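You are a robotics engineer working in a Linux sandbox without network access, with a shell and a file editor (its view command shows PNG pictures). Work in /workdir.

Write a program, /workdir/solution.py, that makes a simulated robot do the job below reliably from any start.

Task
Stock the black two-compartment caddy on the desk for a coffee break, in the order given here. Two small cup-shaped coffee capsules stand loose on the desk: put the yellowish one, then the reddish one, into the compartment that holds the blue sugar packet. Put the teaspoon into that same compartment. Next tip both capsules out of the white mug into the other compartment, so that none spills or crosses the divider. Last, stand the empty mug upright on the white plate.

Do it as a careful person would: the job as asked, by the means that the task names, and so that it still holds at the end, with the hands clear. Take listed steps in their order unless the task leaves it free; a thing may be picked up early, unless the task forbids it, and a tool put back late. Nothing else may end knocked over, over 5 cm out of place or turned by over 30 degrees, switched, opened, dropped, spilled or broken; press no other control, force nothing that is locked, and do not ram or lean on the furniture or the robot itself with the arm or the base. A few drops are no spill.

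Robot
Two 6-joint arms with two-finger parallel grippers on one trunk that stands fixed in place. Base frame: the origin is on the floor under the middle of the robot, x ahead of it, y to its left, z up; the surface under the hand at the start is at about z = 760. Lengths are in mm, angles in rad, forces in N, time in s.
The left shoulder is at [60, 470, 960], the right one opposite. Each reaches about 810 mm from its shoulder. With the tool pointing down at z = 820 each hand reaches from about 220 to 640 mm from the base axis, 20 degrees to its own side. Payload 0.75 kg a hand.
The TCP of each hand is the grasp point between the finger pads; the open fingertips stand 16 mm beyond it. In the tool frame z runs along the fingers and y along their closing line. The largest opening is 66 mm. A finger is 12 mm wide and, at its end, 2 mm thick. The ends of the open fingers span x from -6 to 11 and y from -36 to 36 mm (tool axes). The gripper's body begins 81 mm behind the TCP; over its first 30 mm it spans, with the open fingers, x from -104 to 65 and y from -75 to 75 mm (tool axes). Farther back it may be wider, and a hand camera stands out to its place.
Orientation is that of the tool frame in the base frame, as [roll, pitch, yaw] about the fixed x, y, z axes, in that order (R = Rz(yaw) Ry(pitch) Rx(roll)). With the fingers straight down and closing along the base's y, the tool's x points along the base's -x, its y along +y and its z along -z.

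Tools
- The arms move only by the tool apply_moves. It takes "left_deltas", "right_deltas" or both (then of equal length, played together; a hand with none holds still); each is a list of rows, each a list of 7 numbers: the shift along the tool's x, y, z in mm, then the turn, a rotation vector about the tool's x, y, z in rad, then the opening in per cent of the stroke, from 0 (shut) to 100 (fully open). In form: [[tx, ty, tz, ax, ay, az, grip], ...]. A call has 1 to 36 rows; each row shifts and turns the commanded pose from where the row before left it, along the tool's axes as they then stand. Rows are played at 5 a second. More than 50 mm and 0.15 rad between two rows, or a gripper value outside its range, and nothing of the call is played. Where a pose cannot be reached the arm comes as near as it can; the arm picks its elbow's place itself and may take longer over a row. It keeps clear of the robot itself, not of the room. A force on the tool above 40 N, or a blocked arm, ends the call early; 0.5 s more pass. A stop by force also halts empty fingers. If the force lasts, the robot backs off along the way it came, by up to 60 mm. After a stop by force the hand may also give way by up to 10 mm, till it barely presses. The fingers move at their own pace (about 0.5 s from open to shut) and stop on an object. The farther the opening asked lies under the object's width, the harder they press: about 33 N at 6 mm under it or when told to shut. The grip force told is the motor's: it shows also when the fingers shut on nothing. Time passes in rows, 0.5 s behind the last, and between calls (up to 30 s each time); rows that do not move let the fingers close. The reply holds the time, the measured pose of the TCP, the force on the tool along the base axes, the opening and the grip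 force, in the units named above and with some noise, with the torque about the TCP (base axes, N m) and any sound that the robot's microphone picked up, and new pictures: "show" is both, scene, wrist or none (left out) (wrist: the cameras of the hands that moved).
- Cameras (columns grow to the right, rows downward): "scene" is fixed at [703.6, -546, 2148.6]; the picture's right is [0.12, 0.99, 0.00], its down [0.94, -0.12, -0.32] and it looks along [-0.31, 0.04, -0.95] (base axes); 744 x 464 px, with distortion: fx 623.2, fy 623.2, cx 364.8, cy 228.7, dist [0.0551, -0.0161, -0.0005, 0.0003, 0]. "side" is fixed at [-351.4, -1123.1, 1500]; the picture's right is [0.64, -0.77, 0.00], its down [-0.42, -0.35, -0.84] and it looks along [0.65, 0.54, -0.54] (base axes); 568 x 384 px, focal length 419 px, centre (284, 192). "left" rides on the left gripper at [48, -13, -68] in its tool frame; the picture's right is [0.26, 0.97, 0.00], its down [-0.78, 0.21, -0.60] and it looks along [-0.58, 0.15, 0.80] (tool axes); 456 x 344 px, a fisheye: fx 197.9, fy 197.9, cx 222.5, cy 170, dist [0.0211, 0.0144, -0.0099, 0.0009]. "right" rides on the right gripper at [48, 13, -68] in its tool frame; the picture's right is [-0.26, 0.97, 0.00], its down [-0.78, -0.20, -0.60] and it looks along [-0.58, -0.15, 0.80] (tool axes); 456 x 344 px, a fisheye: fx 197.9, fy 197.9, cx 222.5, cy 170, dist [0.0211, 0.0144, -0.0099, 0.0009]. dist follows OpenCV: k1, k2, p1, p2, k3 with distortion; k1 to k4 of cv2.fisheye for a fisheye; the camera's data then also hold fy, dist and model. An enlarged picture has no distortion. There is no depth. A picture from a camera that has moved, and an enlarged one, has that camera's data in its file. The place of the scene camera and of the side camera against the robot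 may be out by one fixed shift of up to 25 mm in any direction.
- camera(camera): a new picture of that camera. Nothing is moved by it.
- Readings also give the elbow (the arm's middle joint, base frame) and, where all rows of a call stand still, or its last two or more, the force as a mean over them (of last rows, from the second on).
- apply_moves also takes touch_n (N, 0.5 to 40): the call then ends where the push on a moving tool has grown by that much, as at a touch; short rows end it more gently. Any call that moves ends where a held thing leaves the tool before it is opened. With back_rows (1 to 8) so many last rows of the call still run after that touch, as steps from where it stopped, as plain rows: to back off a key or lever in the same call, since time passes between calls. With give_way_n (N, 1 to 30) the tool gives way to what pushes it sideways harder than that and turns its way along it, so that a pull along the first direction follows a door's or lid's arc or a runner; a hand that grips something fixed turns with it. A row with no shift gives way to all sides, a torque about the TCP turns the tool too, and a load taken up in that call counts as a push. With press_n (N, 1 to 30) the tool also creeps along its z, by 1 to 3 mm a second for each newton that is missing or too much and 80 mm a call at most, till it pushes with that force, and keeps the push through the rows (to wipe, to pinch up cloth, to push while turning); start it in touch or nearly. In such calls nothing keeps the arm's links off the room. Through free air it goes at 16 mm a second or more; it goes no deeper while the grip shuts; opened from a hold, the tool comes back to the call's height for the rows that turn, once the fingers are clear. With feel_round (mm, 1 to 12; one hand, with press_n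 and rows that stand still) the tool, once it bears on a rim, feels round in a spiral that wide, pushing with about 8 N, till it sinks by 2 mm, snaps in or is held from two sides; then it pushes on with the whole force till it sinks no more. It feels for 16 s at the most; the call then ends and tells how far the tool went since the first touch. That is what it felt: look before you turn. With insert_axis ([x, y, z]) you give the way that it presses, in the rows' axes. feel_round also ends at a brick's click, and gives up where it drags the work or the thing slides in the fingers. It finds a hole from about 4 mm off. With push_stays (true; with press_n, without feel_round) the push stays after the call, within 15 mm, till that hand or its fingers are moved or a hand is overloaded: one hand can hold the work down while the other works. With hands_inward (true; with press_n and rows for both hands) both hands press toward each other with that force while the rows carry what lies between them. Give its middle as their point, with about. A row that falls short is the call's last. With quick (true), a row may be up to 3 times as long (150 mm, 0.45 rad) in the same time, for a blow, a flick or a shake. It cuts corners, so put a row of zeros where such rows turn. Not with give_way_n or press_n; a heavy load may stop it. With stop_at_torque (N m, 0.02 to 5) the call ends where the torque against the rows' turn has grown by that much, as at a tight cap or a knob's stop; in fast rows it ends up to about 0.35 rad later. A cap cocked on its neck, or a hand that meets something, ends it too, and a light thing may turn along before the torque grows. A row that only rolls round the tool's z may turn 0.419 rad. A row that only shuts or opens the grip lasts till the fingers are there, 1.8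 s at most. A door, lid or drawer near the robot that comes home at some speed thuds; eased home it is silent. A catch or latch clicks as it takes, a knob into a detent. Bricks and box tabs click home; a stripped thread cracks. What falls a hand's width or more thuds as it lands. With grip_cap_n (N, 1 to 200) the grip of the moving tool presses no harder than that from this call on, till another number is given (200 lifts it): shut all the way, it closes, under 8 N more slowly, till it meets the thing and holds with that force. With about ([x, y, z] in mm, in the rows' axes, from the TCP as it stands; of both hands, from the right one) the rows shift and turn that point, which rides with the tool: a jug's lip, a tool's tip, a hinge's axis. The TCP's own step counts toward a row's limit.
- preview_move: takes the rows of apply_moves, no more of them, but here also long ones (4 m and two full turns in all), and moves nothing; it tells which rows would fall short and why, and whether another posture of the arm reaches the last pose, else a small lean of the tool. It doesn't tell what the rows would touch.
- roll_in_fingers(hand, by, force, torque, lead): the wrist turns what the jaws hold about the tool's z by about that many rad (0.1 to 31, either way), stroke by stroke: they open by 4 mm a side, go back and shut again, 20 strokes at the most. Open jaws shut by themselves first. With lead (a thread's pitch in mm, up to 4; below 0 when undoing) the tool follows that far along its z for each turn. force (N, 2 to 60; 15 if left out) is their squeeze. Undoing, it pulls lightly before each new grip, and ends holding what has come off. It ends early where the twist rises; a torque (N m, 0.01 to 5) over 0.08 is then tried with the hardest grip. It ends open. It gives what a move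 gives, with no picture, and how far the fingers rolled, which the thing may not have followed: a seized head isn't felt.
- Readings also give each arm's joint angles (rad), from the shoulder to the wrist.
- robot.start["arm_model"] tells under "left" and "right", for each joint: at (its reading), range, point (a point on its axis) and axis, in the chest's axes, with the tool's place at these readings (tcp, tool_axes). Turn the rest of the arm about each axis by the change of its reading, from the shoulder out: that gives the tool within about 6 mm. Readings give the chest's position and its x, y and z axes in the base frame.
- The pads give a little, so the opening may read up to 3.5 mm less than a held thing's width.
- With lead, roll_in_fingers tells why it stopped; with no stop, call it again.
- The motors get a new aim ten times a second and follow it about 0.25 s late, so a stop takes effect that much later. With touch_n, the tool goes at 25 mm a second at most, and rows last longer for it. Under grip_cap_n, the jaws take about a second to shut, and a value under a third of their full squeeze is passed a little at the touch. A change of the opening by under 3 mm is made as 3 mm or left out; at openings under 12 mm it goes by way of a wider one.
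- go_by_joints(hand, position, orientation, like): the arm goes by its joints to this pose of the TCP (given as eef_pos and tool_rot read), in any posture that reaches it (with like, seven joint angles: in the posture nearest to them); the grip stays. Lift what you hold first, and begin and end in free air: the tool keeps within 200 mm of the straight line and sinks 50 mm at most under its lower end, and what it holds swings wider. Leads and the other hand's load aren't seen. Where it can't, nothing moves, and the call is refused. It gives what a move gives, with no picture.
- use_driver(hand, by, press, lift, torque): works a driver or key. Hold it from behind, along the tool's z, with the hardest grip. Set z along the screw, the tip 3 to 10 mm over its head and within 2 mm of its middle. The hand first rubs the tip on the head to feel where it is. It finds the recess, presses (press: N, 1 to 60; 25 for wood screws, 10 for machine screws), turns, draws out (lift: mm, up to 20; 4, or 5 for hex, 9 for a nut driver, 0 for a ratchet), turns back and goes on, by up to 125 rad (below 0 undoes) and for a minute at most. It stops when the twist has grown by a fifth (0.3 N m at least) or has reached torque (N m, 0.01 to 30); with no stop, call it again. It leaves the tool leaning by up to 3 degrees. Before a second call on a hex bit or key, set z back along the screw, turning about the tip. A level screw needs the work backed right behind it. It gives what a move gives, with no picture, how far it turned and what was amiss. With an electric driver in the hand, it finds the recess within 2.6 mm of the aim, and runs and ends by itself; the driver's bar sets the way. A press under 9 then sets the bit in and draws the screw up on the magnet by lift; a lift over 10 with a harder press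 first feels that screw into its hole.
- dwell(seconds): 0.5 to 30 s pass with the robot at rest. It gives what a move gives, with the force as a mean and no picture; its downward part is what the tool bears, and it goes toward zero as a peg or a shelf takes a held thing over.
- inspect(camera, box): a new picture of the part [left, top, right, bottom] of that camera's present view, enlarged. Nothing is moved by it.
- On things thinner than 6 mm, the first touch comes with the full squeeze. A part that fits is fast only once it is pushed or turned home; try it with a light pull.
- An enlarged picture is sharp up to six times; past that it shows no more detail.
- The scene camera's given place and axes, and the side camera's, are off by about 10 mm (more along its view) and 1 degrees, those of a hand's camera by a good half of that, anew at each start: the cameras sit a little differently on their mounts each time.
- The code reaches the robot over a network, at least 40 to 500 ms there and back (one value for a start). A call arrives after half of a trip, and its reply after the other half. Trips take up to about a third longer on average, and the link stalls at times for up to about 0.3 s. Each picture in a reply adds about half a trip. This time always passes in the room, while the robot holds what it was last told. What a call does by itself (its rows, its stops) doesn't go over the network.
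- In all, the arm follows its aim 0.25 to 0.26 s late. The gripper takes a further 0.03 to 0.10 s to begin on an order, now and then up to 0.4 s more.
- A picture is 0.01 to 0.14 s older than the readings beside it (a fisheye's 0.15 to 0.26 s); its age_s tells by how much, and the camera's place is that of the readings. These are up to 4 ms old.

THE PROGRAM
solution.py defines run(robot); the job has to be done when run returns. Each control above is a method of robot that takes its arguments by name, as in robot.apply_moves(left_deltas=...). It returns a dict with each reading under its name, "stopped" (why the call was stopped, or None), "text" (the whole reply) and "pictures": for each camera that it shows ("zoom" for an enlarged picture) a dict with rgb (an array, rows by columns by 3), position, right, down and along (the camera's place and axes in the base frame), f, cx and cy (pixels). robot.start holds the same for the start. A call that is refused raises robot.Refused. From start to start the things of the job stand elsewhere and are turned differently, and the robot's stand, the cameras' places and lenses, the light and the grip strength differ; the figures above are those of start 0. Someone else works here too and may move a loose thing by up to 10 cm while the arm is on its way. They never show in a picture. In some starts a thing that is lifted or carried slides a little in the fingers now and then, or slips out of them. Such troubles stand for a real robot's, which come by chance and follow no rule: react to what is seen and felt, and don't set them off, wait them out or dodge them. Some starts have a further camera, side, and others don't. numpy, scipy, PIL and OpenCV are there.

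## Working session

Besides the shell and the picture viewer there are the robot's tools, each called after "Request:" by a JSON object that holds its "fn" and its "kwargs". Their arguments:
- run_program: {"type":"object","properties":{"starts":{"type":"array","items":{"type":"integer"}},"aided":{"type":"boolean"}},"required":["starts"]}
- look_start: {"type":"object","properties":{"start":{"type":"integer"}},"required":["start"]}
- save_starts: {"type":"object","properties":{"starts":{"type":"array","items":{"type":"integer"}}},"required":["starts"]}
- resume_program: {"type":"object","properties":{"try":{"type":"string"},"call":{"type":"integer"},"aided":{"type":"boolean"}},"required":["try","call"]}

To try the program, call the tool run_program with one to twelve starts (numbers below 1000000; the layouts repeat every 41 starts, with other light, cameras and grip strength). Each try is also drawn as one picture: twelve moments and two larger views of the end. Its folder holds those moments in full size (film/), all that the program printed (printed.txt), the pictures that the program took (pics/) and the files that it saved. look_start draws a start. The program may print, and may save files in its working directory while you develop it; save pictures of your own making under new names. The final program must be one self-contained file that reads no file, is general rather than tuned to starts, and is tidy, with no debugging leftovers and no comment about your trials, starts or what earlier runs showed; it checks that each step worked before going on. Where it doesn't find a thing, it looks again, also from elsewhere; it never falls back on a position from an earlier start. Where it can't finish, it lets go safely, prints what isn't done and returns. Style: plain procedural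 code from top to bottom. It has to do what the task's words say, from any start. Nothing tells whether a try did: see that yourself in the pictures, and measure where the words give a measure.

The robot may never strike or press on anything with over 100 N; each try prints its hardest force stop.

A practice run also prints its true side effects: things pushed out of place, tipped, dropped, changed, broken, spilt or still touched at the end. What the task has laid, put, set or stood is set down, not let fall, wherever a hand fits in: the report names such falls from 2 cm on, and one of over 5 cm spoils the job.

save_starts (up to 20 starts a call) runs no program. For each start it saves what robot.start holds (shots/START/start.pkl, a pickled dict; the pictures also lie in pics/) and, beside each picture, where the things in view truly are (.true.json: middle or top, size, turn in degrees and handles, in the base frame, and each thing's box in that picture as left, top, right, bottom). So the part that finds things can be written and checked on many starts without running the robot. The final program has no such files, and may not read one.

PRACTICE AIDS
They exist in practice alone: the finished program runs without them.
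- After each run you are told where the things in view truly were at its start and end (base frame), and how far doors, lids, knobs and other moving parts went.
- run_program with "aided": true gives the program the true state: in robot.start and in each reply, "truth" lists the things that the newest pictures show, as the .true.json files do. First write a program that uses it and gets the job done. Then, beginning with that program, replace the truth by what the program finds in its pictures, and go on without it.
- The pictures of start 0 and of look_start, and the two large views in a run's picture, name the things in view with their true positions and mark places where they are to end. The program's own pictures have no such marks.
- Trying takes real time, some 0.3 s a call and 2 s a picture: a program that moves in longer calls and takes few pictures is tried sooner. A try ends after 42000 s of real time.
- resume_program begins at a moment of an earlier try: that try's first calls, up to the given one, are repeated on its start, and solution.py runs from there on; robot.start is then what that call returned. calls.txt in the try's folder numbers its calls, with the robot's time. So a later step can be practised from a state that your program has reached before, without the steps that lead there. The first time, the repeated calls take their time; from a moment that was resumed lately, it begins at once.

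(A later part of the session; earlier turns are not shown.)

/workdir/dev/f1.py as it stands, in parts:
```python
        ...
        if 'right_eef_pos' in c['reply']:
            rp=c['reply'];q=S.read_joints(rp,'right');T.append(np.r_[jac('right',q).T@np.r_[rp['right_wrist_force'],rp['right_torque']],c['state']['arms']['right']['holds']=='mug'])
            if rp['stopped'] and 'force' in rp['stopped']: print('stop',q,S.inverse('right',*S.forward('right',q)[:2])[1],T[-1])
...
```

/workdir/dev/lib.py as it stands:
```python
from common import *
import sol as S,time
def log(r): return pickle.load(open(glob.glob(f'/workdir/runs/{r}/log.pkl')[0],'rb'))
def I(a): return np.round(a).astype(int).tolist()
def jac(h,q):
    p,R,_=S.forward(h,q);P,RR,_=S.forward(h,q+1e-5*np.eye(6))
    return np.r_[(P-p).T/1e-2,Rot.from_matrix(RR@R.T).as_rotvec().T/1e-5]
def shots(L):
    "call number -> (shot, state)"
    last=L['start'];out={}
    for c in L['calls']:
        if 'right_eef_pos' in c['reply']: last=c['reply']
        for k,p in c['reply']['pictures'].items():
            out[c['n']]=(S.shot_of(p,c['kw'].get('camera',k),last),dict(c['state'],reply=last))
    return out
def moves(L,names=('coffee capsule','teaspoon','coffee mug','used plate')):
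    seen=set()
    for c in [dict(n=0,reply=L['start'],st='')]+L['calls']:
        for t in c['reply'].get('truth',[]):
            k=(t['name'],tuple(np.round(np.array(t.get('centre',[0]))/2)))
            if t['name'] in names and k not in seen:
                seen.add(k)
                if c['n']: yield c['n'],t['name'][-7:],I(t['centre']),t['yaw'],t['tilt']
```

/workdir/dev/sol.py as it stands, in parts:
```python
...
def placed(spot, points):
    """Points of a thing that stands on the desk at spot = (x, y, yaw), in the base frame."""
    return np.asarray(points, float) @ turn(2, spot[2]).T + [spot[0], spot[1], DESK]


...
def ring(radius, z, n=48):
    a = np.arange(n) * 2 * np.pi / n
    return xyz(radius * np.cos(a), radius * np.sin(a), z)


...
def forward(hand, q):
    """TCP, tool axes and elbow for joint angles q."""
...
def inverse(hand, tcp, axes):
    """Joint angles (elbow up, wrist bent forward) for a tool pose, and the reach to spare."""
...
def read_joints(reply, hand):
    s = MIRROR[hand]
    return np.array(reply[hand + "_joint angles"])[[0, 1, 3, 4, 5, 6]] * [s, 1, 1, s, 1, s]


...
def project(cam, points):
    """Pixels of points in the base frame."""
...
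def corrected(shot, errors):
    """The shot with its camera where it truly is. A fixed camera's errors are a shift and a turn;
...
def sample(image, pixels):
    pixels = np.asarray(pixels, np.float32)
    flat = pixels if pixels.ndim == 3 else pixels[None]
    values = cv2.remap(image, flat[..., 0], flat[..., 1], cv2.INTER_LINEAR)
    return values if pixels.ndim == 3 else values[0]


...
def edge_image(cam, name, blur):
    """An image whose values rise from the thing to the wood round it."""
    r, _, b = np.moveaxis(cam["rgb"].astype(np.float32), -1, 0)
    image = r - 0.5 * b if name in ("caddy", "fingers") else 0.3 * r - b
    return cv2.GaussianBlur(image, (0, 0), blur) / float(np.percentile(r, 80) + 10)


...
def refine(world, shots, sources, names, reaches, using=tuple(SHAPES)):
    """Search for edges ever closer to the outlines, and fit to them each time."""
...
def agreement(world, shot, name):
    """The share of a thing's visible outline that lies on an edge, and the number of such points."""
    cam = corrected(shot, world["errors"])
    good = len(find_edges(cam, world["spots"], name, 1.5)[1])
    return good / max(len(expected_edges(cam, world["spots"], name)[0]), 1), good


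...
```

View /workdir/start0/pics/000_scene.png

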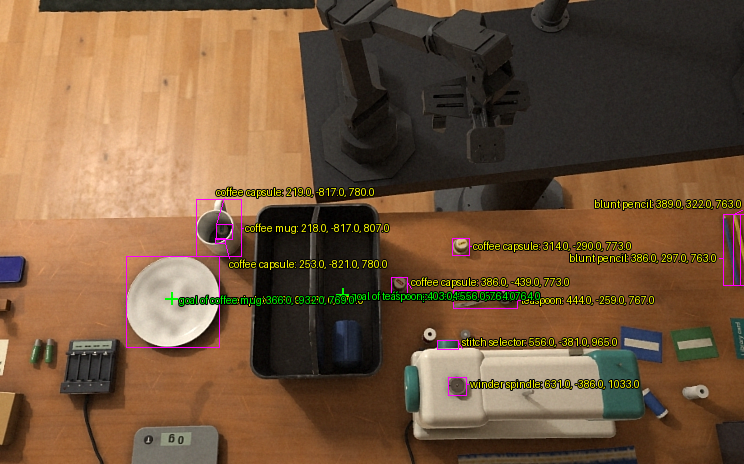

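```bash
cd /workdir && cat dev/f2.py dev/t_plan.py dev/t_clut.py dev/t_small.py dev/mk_worlds.py dev/tile.py
```

```text
from lib import *
ims=[];FF=[]
for r in ('012_start55','012_start45','012_start61','012_start72','011_start2'):
    L=log(r);sh=shots(L)
    for c in L['calls']:
        if 'right_eef_pos' in c['reply']:
            q=S.read_joints(c['reply'],'right');p,R,_=S.forward('right',q);FF.append([S.inverse('right',p,R)[1],np.linalg.norm(c['reply']['right_wrist_force']),c['state']['arms']['right']['holds']=='mug'])
        if c['k']=='inspect' and (c['st'][1].endswith('1103') and r[-2:] in('61','72') or c['kw']['camera']=='scene'):
            s,w=sh[c['n']];cam=S.corrected(s,w['errors']);cd=w['spots']['caddy']
            v=S.top_view(cam,S.placed(cd,[-40,0 if s['source']=='scene' else 50,0]),140,14,1)
            sg=1.5;li=cv2.GaussianBlur(v['light'],(0,0),.7);from scipy import ndimage as nd
            bg=cv2.resize(nd.median_filter(li[::3,::3],21),li.shape[::-1])
            g=lambda a:(np.clip(a,0,1)*255).astype(np.uint8);t=cv2.GaussianBlur(v['tint'],(0,0),sg)
            ims.append(np.hstack([g((v['rgb'][...,::-1]/255)**.6),g(np.dstack([S.ramp(li-bg,.1,.6)*v['seen']*.8+S.ramp(t,.15,.4)*0,S.ramp(li-bg,.1,.6)*v['seen']*.5+S.ramp(t,-.15,-.4),S.ramp(abs(t),.15,.4)]))]))
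while len(ims)%3: ims.append(ims[0]*0)
cv2.imwrite('../pics/t.png',np.vstack([np.hstack(ims[i:i+3]) for i in range(0,len(ims),3)]))
FF=np.array(FF)
for a,b in ((0,15),(15,25),(25,35),(35,50),(50,80),(80,150),(150,500)):
    print(a,b,[np.round(FF[(FF[:,0]>a)&(FF[:,0]<b)&(FF[:,2]==m),1].max(initial=0)) for m in (0,1)])
from t_clut import *
from multiprocessing import Pool
def one(s):
    w=full(s);c=w['spots']['caddy'];o='%d'%s;t=time.time();I=lambda a:np.round(a).astype(int).tolist()
    if 'small' in sys.argv:
      for n in S.SMALL:
        g,r,B=(S.plan_spoon_grasp,S.plan_spoon_release,S.SPOON_BALLS) if n=='teaspoon' else (S.plan_capsule_grasp,S.plan_capsule_release,S.CAPSULE_BALLS)
        h='left' if c[1]>-300 else 'right'
        p=g(w,h,n);load=S.in_hand(B,w['spots'][n],p['tcp'],p['axes']);q=r(w,h,n,load)
        at=(q['tcp']+load[:,:3]@q['axes'].T).mean(0);w['spots'][n]=np.r_[at[:2],0]
        tl=lambda a:np.degrees(np.arccos(-a[2,2]))
        o+=' | g%d t%d r%d t%d y%d %s'%(p['slack'],tl(p['axes']),q['slack'],tl(q['axes']),np.degrees(S.wrap(np.arctan2(q['axes'][1,0],q['axes'][0,0])-c[2])),I(S.local(c,at)))+(' f%d'%q['fall'] if 'fall' in q else '')
    else:
        p=S.plan_mug_grasp(w,'right');q=p['pour']
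        o+=' %.2f s%d %s pour s%d m%d %s %s %s %s'%(p['cost'],p['slack'],I(np.degrees(p['values'])),q['slack'],q['margin'],I(np.degrees(q['values'][:2])),I(q['values'][2:]),I(np.degrees(q['q'][0,3:])),I(np.degrees(q['q'][-1])))
    return o+' %.1fs'%(time.time()-t)
if __name__=='__main__':
  for o in Pool(2).imap(one,[0,1,3,4,6,9,12,14,17,20,27,31,33,35,40]): print(o)
from common import *
import sol as S,time
W=pickle.load(open('/tmp/worlds.pkl','rb'));ims=[];o=[]
def full(s):
    d=load(s);w=dict(W[s]);w['spots']=dict(w['spots']);L=layout(s);cam=S.corrected(S.shot_of(d['pictures']['scene'],'scene',d),w['errors'])
    # put the world into the true frame
    c=w['spots']['caddy'];t=L['caddy'];R=S.turn(2,t[2]-c[2])
    cam=dict(cam,position=S.placed(t,S.local(c,cam['position'])),axes=R@cam['axes'])
    w['spots']=dict(caddy=t,mug=L['mug'],plate=np.r_[L['plate'],0])
    S.map_clutter(w,cam);w['sugar']=S.spot_sugar(w,cam)
    y=S.spot_small(w,cam,'yellow capsule',t,[450,700],2.5)[0][1]
    caps=sorted(L['caps'],key=lambda p:np.linalg.norm(p-y[:2]))
    w['spots'].update({'yellow capsule':np.r_[caps[0],0],'red capsule':np.r_[caps[1],0],'teaspoon':L['spoon']})
    for n in S.SMALL: S.erase_clutter(w,n)
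    w['reply']=d;w['arms']={h:dict(holds=None,load=S.NOTHING,upright=None,opening=66) for h in S.SHOULDER}
    return w
if __name__=='__main__':
  for s in range(60):
    w=full(s);c=w['spots']['caddy'];D=S.obstacles(w,list(S.SMALL)+['desk'])
    u=np.arange(-200,200,2.)
    o.append([s]+[u[np.argmax(D(S.placed(c,S.xyz(u,v,z)))<=0)] for v in (250,400) for z in (60,150,270)])
    if s<12:
        v=w['clutter']['view'];im=v['rgb'][...,::-1].astype(np.uint8).copy()
        im[w['clutter']['layers'][0][0]]=(0,255,0);im[w['clutter']['layers'][1][0]]=(0,0,255);ims.append(im[50:-50])
  o=np.array(o);print(o.min(0),np.median(o,0),o.max(0),sep='\n');print(o[(o[:,1:]<40).any(1)|(o[:,1:]>150).any(1)])
  cv2.imwrite('../pics/t.png',np.vstack([np.hstack(ims[i:i+4]) for i in range(0,12,4)]))
from common import *
import sol as S,time
from multiprocessing import Pool
W=pickle.load(open('/tmp/worlds.pkl','rb'))
def one(s):
    d=load(s);w=W[s];L=layout(s);cam=S.corrected(S.shot_of(d['pictures']['scene'],'scene',d),w['errors'])
    c=w['spots']['caddy'];m=lambda p:S.placed(c,S.local(L['caddy'],np.r_[p[:2],760]))[:2]
    o=[]
    for n in S.SMALL:
        f=S.spot_small(w,cam,n,c,[450,700],2.5)
        T=[m(p) for p in (L['caps'] if n!='teaspoon' else [L['spoon']])]
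        ok=[min(np.linalg.norm(k[1][:2]-p) for p in T)<15 for k in f]
        o+=[max([k[0] for k,g in zip(f,ok) if g],default=0),max([k[0] for k,g in zip(f,ok) if not g],default=0)]
    su=S.spot_sugar(w,cam)
    return [s]+o+([0,0] if su is None else list(su[:2]))
R=np.array(Pool(2).map(one,range(60)))
print(R.min(0),np.median(R,0),R.max(0),sep='\n');print(R[(R[:,1:7:2]<R[:,2:7:2]+.05).any(1)])
from common import *
import sol as S
from t_scene import new
W={}
for s in range(60):
    d=load(s);w=new();sh=S.shot_of(d['pictures']['scene'],'scene',d);S.survey(w,sh);W[s]=w
pickle.dump(W,open('/tmp/worlds.pkl','wb'))
import sys,cv2,numpy as np,os
out=sys.argv[1]; n=int(sys.argv[2]); sc=float(sys.argv[3]); fs=sys.argv[4:]
ims=[cv2.imread(f) for f in fs]
ims=[cv2.resize(i,None,fx=sc,fy=sc,interpolation=cv2.INTER_AREA if sc<1 else cv2.INTER_CUBIC) for i in ims]
g=float(os.environ.get('G',1))
H=max(i.shape[0] for i in ims);W=max(i.shape[1] for i in ims)
o=np.zeros((H*((len(ims)+n-1)//n),W*n,3),np.uint8)
for k,i in enumerate(ims):
    i=(255*(i/255.)**g).astype(np.uint8)
    cv2.putText(i,os.path.basename(fs[k])[:-4],(3,14),0,0.45,(0,255,255),1)
    o[k//n*H:k//n*H+i.shape[0],k%n*W:k%n*W+i.shape[1]]=i
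cv2.imwrite(out,o)
```

```bash
cd /workdir/dev && cat > f3.py <<'E'
from lib import *
ims=[]
for r,ns in (('012_start45',(17,33,34)),('012_start61',None),('012_start72',None),('012_start50',None)):
    L=log(r);sh=shots(L)
    if ns is None: ns=[c['n'] for c in L['calls'] if c['k']=='inspect' and c['st'][1].endswith('1078')]
    for n in ns:
        im=sh[n][0]['rgb'][...,::-1];print(r,n,im.shape)
        ims.append(cv2.resize(im,(400,int(400*im.shape[0]/im.shape[1])),interpolation=cv2.INTER_AREA)[:340])
H=340
ims=[np.pad(i,((0,H-i.shape[0]),(0,0),(0,0))) for i in ims]
cv2.imwrite('../pics/t.png',np.vstack([np.hstack(ims[i:i+3]) for i in range(0,12,3)]))
E
OMP_NUM_THREADS=1 python3 f3.py
```

```text
012_start45 17 (456, 456, 3)
012_start45 33 (344, 456, 3)
012_start45 34 (456, 456, 3)
012_start61 17 (456, 456, 3)
012_start61 33 (456, 456, 3)
012_start61 49 (456, 456, 3)
012_start72 18 (456, 456, 3)
012_start72 36 (456, 456, 3)
012_start72 54 (456, 456, 3)
012_start50 33 (456, 456, 3)Traceback (most recent call last):
  File "/workdir/dev/f3.py", line 11, in <module>
    cv2.imwrite('../pics/t.png',np.vstack([np.hstack(ims[i:i+3]) for i in range(0,12,3)]))
                                ~~~~~~~~~^^^^^^^^^^^^^^^^^^^^^^^^^^^^^^^^^^^^^^^^^^^^^^^^
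    return _nx.concatenate(arrs, 0, dtype=dtype, casting=casting)
           ~~~~~~~~~~~~~~~^^^^^^^^^^^^^^^^^^^^^^^^^^^^^^^^^^^^^^^
ValueError: all the input array dimensions except for the concatenation axis must match exactly, but along dimension 1, the array at index 0 has size 1200 and the array at index 3 has size 400
```

View /workdir/pics/t.png

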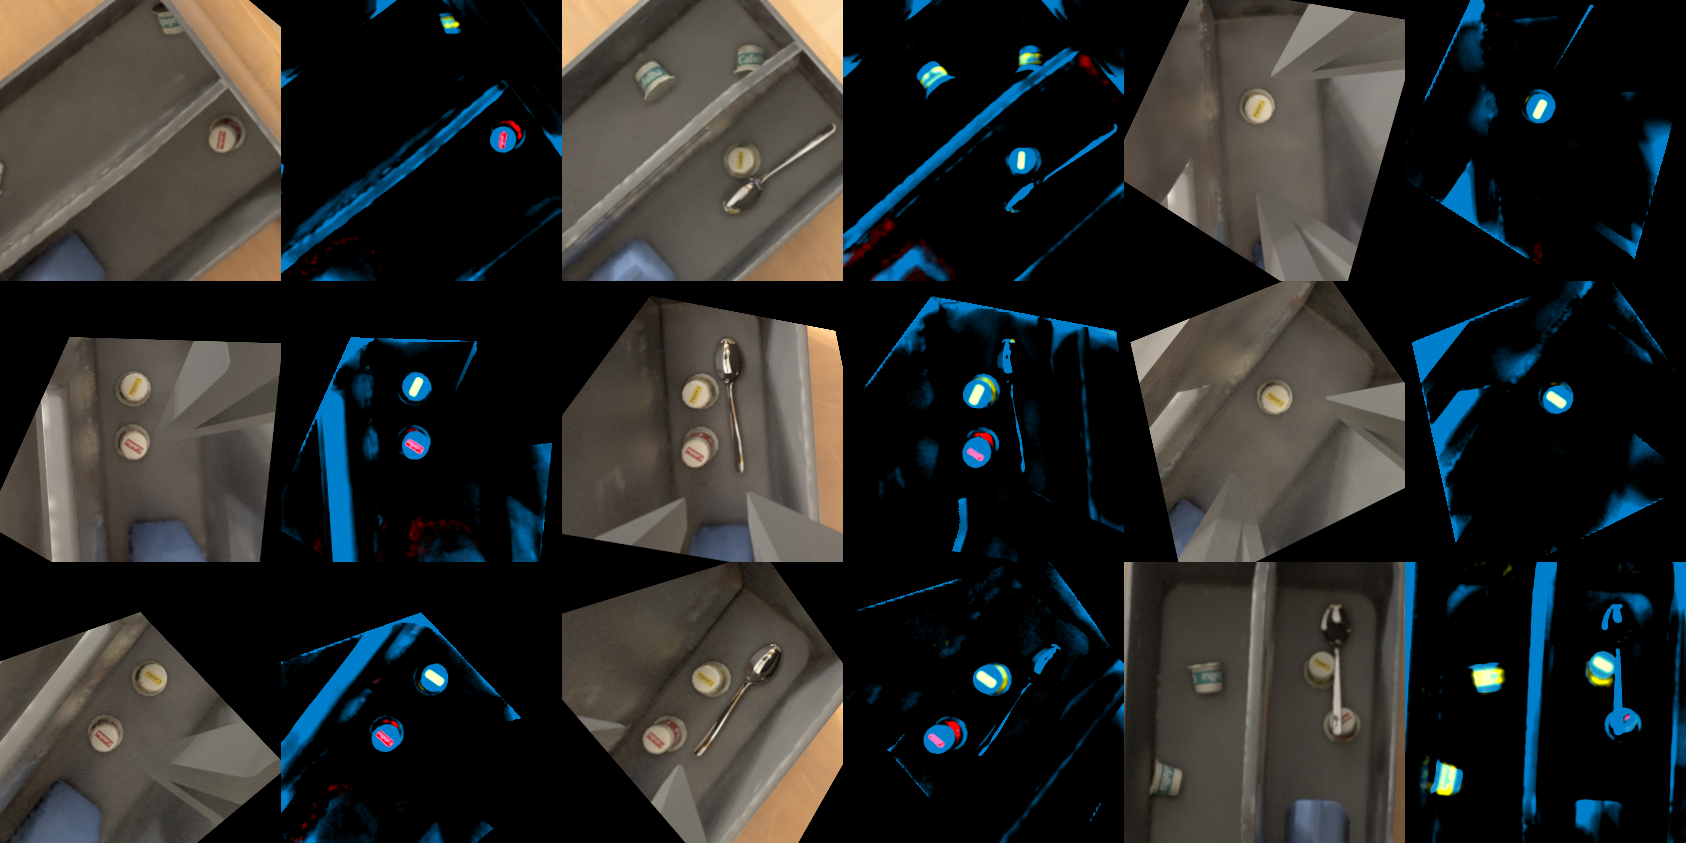

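```bash
cd /workdir/dev && cat >> lib.py <<'E'
def sheet(ims,n,W=300,out='/workdir/pics/t.png'):
    "ims: rgb arrays"
    ims=[np.clip(np.dstack([i*255]*3) if i.ndim==2 else i,0,255).astype(np.uint8)[...,::-1] for i in ims]
    ims=[cv2.resize(i,(W,int(W*i.shape[0]/i.shape[1])),interpolation=cv2.INTER_AREA if i.shape[1]>W else cv2.INTER_CUBIC) for i in ims]
    H=max(len(i) for i in ims);ims=[np.pad(i,((0,H-len(i)),(0,0),(0,0))) for i in ims]
    while len(ims)%n: ims.append(ims[0]*0)
    cv2.imwrite(out,np.vstack([np.hstack(ims[i:i+n]) for i in range(0,len(ims),n)]))
E
cat > f3.py <<'E'
from lib import *
ims=[]
for r,ns in (('012_start45',(17,33,34)),('012_start61',(17,33,49)),('012_start72',(18,36,54))):
    L=log(r);sh=shots(L)
    ims+=[sh[n][0]['rgb'] for n in ns]
sheet(ims,3,330)
E
OMP_NUM_THREADS=1 python3 f3.py
```

```text
(no output)
```

View /workdir/pics/t.png

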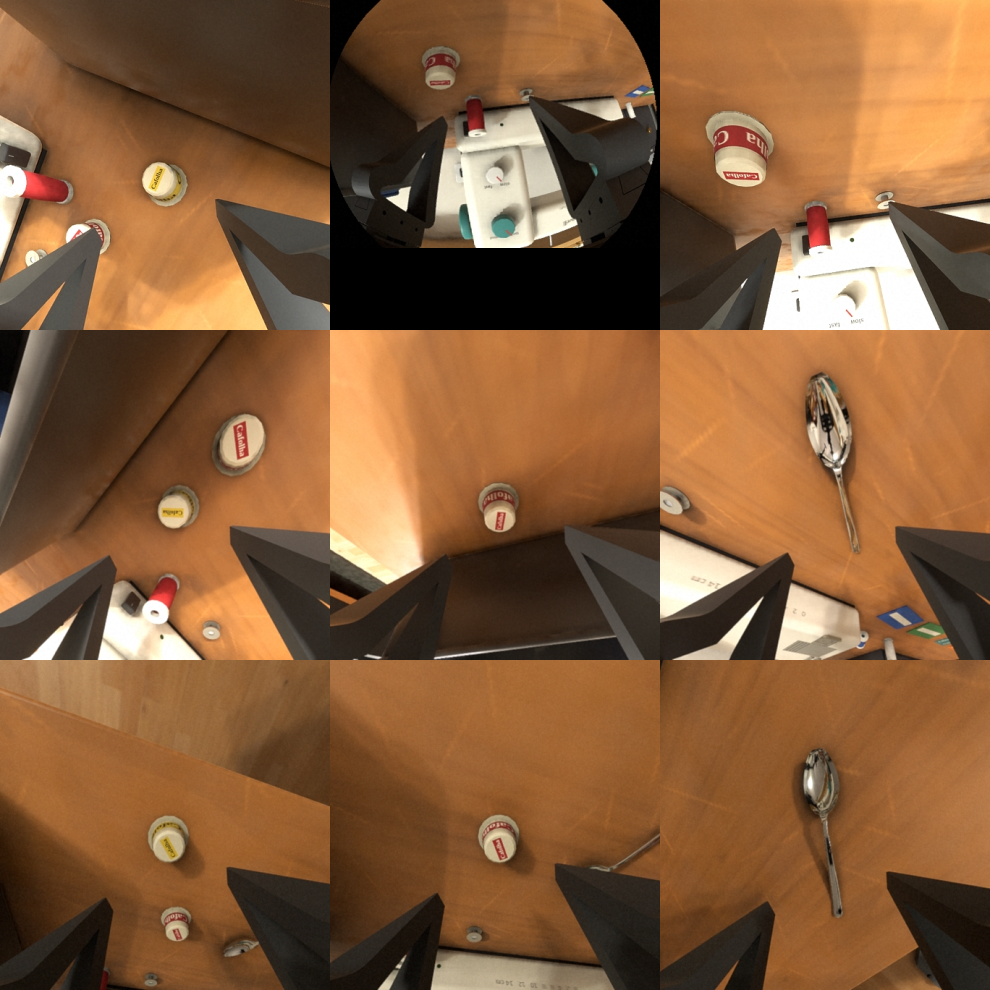

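```bash
cd /workdir/dev && cat > f3.py <<'E'
from lib import *
ims=[]
for r in ('012_start45','012_start55','011_start2'):
    L=log(r);sh=shots(L)
    ns=[c['n'] for c in L['calls'] if c['k']=='camera' and 'empty_mug' in ''.join(c['st'])]
    print(ns)
    ims+=[sh[n][0]['rgb'] for n in (ns[0],ns[1],ns[-5],ns[-4],ns[-3],ns[-2])]
sheet(ims[:12],3,400)
E
OMP_NUM_THREADS=1 python3 f3.py
```

```text
[68, 73, 75, 77, 80, 83, 86, 89, 92, 94, 99, 101]
[67, 72, 74, 76, 79, 82, 85, 88, 91, 93, 98, 100]
[65, 70, 73, 75, 77, 79, 81, 83, 85, 87, 89, 91, 97]
```

View /workdir/pics/t.png

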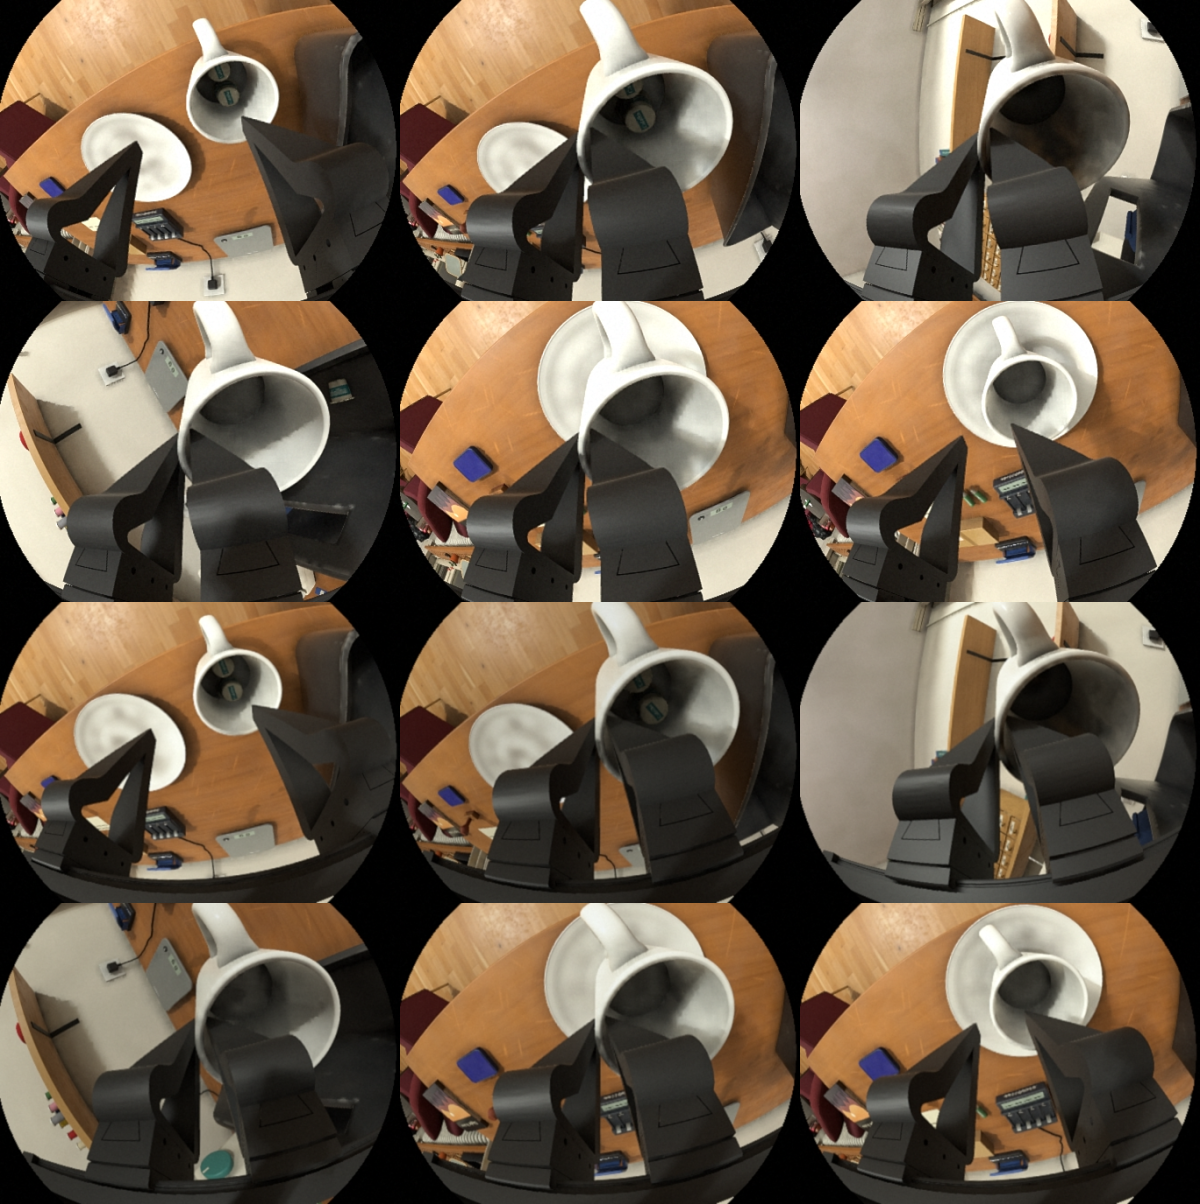

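```bash
cd /workdir && ls runs/012_start45 runs/012_start45/film | head -40; ls runs/012_start45/pics | tail -4; head -c 600 runs/012_start45/calls.txt; cd dev; cat > f4.py <<'E'
from lib import *
for r in ('012_start45','012_start55','011_start2','012_start61','012_start72'):
    L=log(r);sh=shots(L)
    n=[c['n'] for c in L['calls'] if c['k']=='camera' and 'empty_mug' in ''.join(c['st'])][0]
    s,w=sh[n];S.refine(w,[s],[],['mug'],(12,6,3),['mug']);cam=S.corrected(s,w['errors'])
    im=S.edge_image(cam,'mug',.5);R=np.arange(30,44,.25)
    P=np.array([S.sample(im,S.project(cam,S.placed(w['spots']['mug'],S.ring(x,94,12)))) for x in R]);g=np.gradient(P,axis=0)
    print(r,R[:34][g[:34].argmin(0)],g[:34].min(0)*4,S.agreement(w,s,'mug'))
E
OMP_NUM_THREADS=1 python3 f4.py
```

```text
runs/012_start45:
calls.txt
film
film.png
log.pkl
log.txt
pics
printed.txt
solution.py

runs/012_start45/film:
00_0s.png
01_20s.png
02_40s.png
03_58s.png
04_69s.png
05_89s.png
06_101s.png
07_122s.png
08_134s.png
09_156s.png
10_175s.png
11_194s.png
123_scene.json
123_scene.png
124_zoom.json
124_zoom.png
1 6.6 s apply_moves
2 6.8 s camera
3 9.7 s apply_moves
4 9.9 s camera
5 11.9 s apply_moves
6 12.2 s camera
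7 20.2 s apply_moves
8 20.4 s camera
9 23.0 s apply_moves
10 23.2 s camera
11 25.8 s apply_moves
12 26.0 s camera
13 28.1 s apply_moves
14 28.3 s camera
15 39.9 s apply_moves
16 40.1 s camera
17 40.4 s inspect
18 42.5 s apply_moves
19 44.2 s apply_moves
20 46.5 s apply_moves
21 48.6 s apply_moves
22 52.9 s apply_moves
23 53.1 s camera
24 55.5 s apply_moves
25 56.6 s apply_moves
26 58.3 s apply_moves
27 60.0 s apply_moves
28 62.5 s apply_moves
29 62.9 s camera
30 63.2 s inspect
31 63.5 s c012_start45 [36.   36.   37.25 37.5  36.5  36.   33.25 35.   34.75 35.75 36.5  36.5 ] [-0.32 -0.29 -0.29 -0.21 -0.13 -0.04 -0.06 -0.   -0.02 -0.06 -0.12 -0.34] (1.0, 121)
012_start55 [36.   36.   36.75 37.   36.5  35.5  35.5  32.5  35.75 35.75 36.5  36.25] [-0.29 -0.29 -0.25 -0.19 -0.12 -0.02 -0.03 -0.01 -0.04 -0.09 -0.1  -0.23] (0.9821428571428571, 110)
011_start2 [37.75 37.5  38.   36.5  36.5  36.5  32.   35.5  35.5  35.75 30.75 36.25] [-0.17 -0.24 -0.27 -0.27 -0.3  -0.33 -0.02 -0.04 -0.07 -0.06 -0.   -0.15] (1.0, 97)
012_start61 [37.75 37.25 36.75 35.75 36.   36.25 30.   35.25 36.   36.   38.   36.75] [-0.16 -0.2  -0.26 -0.26 -0.34 -0.23 -0.06 -0.02 -0.06 -0.06 -0.01 -0.12] (0.970873786407767, 100)
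012_start72 [37.25 37.5  37.25 36.5  36.75 36.   36.   35.5  35.25 35.75 38.   36.5 ] [-0.19 -0.26 -0.24 -0.22 -0.14 -0.13 -0.07 -0.03 -0.03 -0.05 -0.01 -0.15] (1.0, 109)
```

```bash
cd /workdir/dev; cat > f5.py <<'E'
from lib import *
for r in ('012_start45','012_start55','011_start2','012_start61','012_start72','012_start50'):
    L=log(r);T=[];E=[]
    for c in L['calls']:
        R=c['reply']
        if R['stopped']: print(r,c['n'],R['stopped'],'|',R['text'][:420].replace('\n',' '))
        if 'right_eef_pos' in R:
            q=S.read_joints(R,'right');J=jac('right',q);t=J.T@np.r_[R['right_wrist_force'],R['right_torque']];T.append(t)
            E.append([S.inverse('right',*S.forward('right',q)[:2])[1],np.linalg.norm(R['right_wrist_force']),*t])
    T=np.array(T);print(r,np.percentile(T,5,0),np.percentile(T,95,0));E=np.array(E);print(E[np.argsort(E[:,0])[:4]])
E
OMP_NUM_THREADS=1 python3 f5.py
```

```text
012_start45 [-1.53 -3.47 -5.97 -0.58 -4.16 -0.13] [1.83 3.8  5.71 0.77 4.25 0.07]
[[24.87 13.12 -0.39 -0.03  1.82  0.13  1.52  0.07]
 [26.88 30.47 -0.94  1.83  5.58  0.2   4.04 -0.03]
 [31.43 30.35  0.41 -2.2  -6.71  0.3  -5.45  0.03]
 [32.11 14.22 -1.52  0.04  2.5   0.24  2.74  0.05]]
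012_start55 [-1.45 -4.5  -5.78 -0.5  -3.99 -0.08] [1.39 3.98 5.67 0.88 4.05 0.09]
[[26.88 23.99 -0.53 -1.07  2.94  0.01  2.95 -0.06]
 [27.51 21.38 -1.45 -2.31  1.62 -0.02  2.08  0.09]
 [35.8  33.14  1.63 -1.47 -7.12 -0.02 -6.21 -0.09]
 [38.73  8.68 -0.68  4.6   2.51  0.04 -0.06  0.04]]
011_start2 [-1.6  -3.19 -3.89 -0.44 -2.62 -0.08] [0.58 4.06 4.54 0.57 3.01 0.07]
[[52.29  9.71 -0.31  4.53  2.02 -0.12 -0.78 -0.02]
 [59.13 28.07 -0.14  0.6  -5.73 -0.05 -5.2  -0.04]
 [62.71  4.36  0.33 -1.35 -1.31 -0.01 -0.25  0.03]
 [69.17 10.05 -0.65 -4.3  -3.39 -0.09 -0.53 -0.01]]
012_start61 89 stopped in row 22 (right hand): the force on the tool passed its limit at 40 N (the readings are from after the stop); the commanded pose is now the measured one | time: 158.8 left_eef_pos: [299.7, 470.5, 1157.8] left_tool_rot: [3.14, -0.005, -3.137] left_wrist_force: [0.3, 0.8, 0.3] left_torque: [-0.08, -0.05, -0.03] left_finger_gap: 65.9 left_gripper_force: 0.0 left_joint angles: [-0.002, -0.339, 0.0, 1.588, -0.002, 1.899, 0.003] left_elbow: [16.0, 470.0, 1263.0] right_eef_pos: [596.8, -653.8, 1017.7] right_tool_rot: [-3.006, 0.129, -1.864] right_wrist_force: [-28.6, 11.5, -1
012_start61 [-1.18 -3.14 -4.81 -0.8  -2.84 -0.06] [1.85 4.45 7.05 0.69 5.16 0.07]
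[[ 7.26 34.41  0.84  6.66  8.03 -0.31  6.25  0.02]
 [45.61 27.78  0.08  2.34  6.96 -0.    5.26 -0.02]
 [46.42 25.91 -0.55  2.66  6.94 -0.17  5.27 -0.05]
 [47.12 27.33  0.11  2.77  7.07  0.05  5.03  0.  ]]
012_start72 76 stopped in row 17 (right hand): the force on the tool passed its limit at 40 N (the readings are from after the stop); the commanded pose is now the measured one | time: 151.1 left_eef_pos: [300.4, 470.2, 1157.0] left_tool_rot: [-3.14, -0.011, 3.14] left_wrist_force: [-0.4, 1.1, -1.7] left_torque: [-0.04, -0.35, -0.05] left_finger_gap: 66.0 left_gripper_force: 0.0 left_joint angles: [-0.002, -0.335, 0.0, 1.588, 0.002, 1.901, -0.003] left_elbow: [18.2, 470.0, 1262.8] right_eef_pos: [308.1, -1019.2, 1049.7] right_tool_rot: [2.763, -0.59, 0.436] right_wrist_force: [-6.3, 33.6, -15
012_start72 [-1.49 -3.62 -5.49 -0.54 -4.22 -0.09] [1.88 4.46 6.51 0.51 4.96 0.09]
[[13.   37.45  4.74  5.61  7.98 -0.47  7.   -0.05]
 [42.1  28.62  3.02  3.25  7.12 -0.54  5.24 -0.04]
 [49.37  6.69  0.55 -3.69 -2.53 -0.09 -0.56  0.02]
 [49.61 17.34 -0.59  0.56  4.04  0.24  3.66  0.01]]
012_start50 38 stopped in row 7 (left hand): the held thing left the tool; the commanded pose is now the measured one | time: 90.6 left_eef_pos: [298.6, 129.1, 853.0] left_tool_rot: [3.14, 0.141, 1.607] left_wrist_force: [-3.2, 4.5, -0.9] left_torque: [-0.13, -0.21, 0.0] left_finger_gap: 4.7 left_gripper_force: 0.0 left_joint angles: [0.922, 0.314, 0.0, 1.881, 0.106, 0.831, -0.681] left_elbow: [149.9, 351.1, 1227.1] right_eef_pos: [262.4, -616.2, 1145.2] right_tool_rot: [3.124, 0.054, 2.51] right_wrist_force: [0.5, -1.1, 0.3] right_to
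012_start50 [-0.13 -1.58 -4.7  -0.54 -2.88 -0.09] [0.78 2.21 5.56 0.51 2.75 0.05]
[[ 68.6    6.94   0.78   2.68   0.56   0.71  -0.79   0.  ]
 [ 81.29  21.95   1.5    2.24   6.23  -0.92   4.    -0.09]
 [108.22   9.78   0.29  -3.72  -3.69   0.12  -0.94   0.02]
 [108.22  20.98  -0.64   1.65   5.82   0.52   2.9    0.05]]
```

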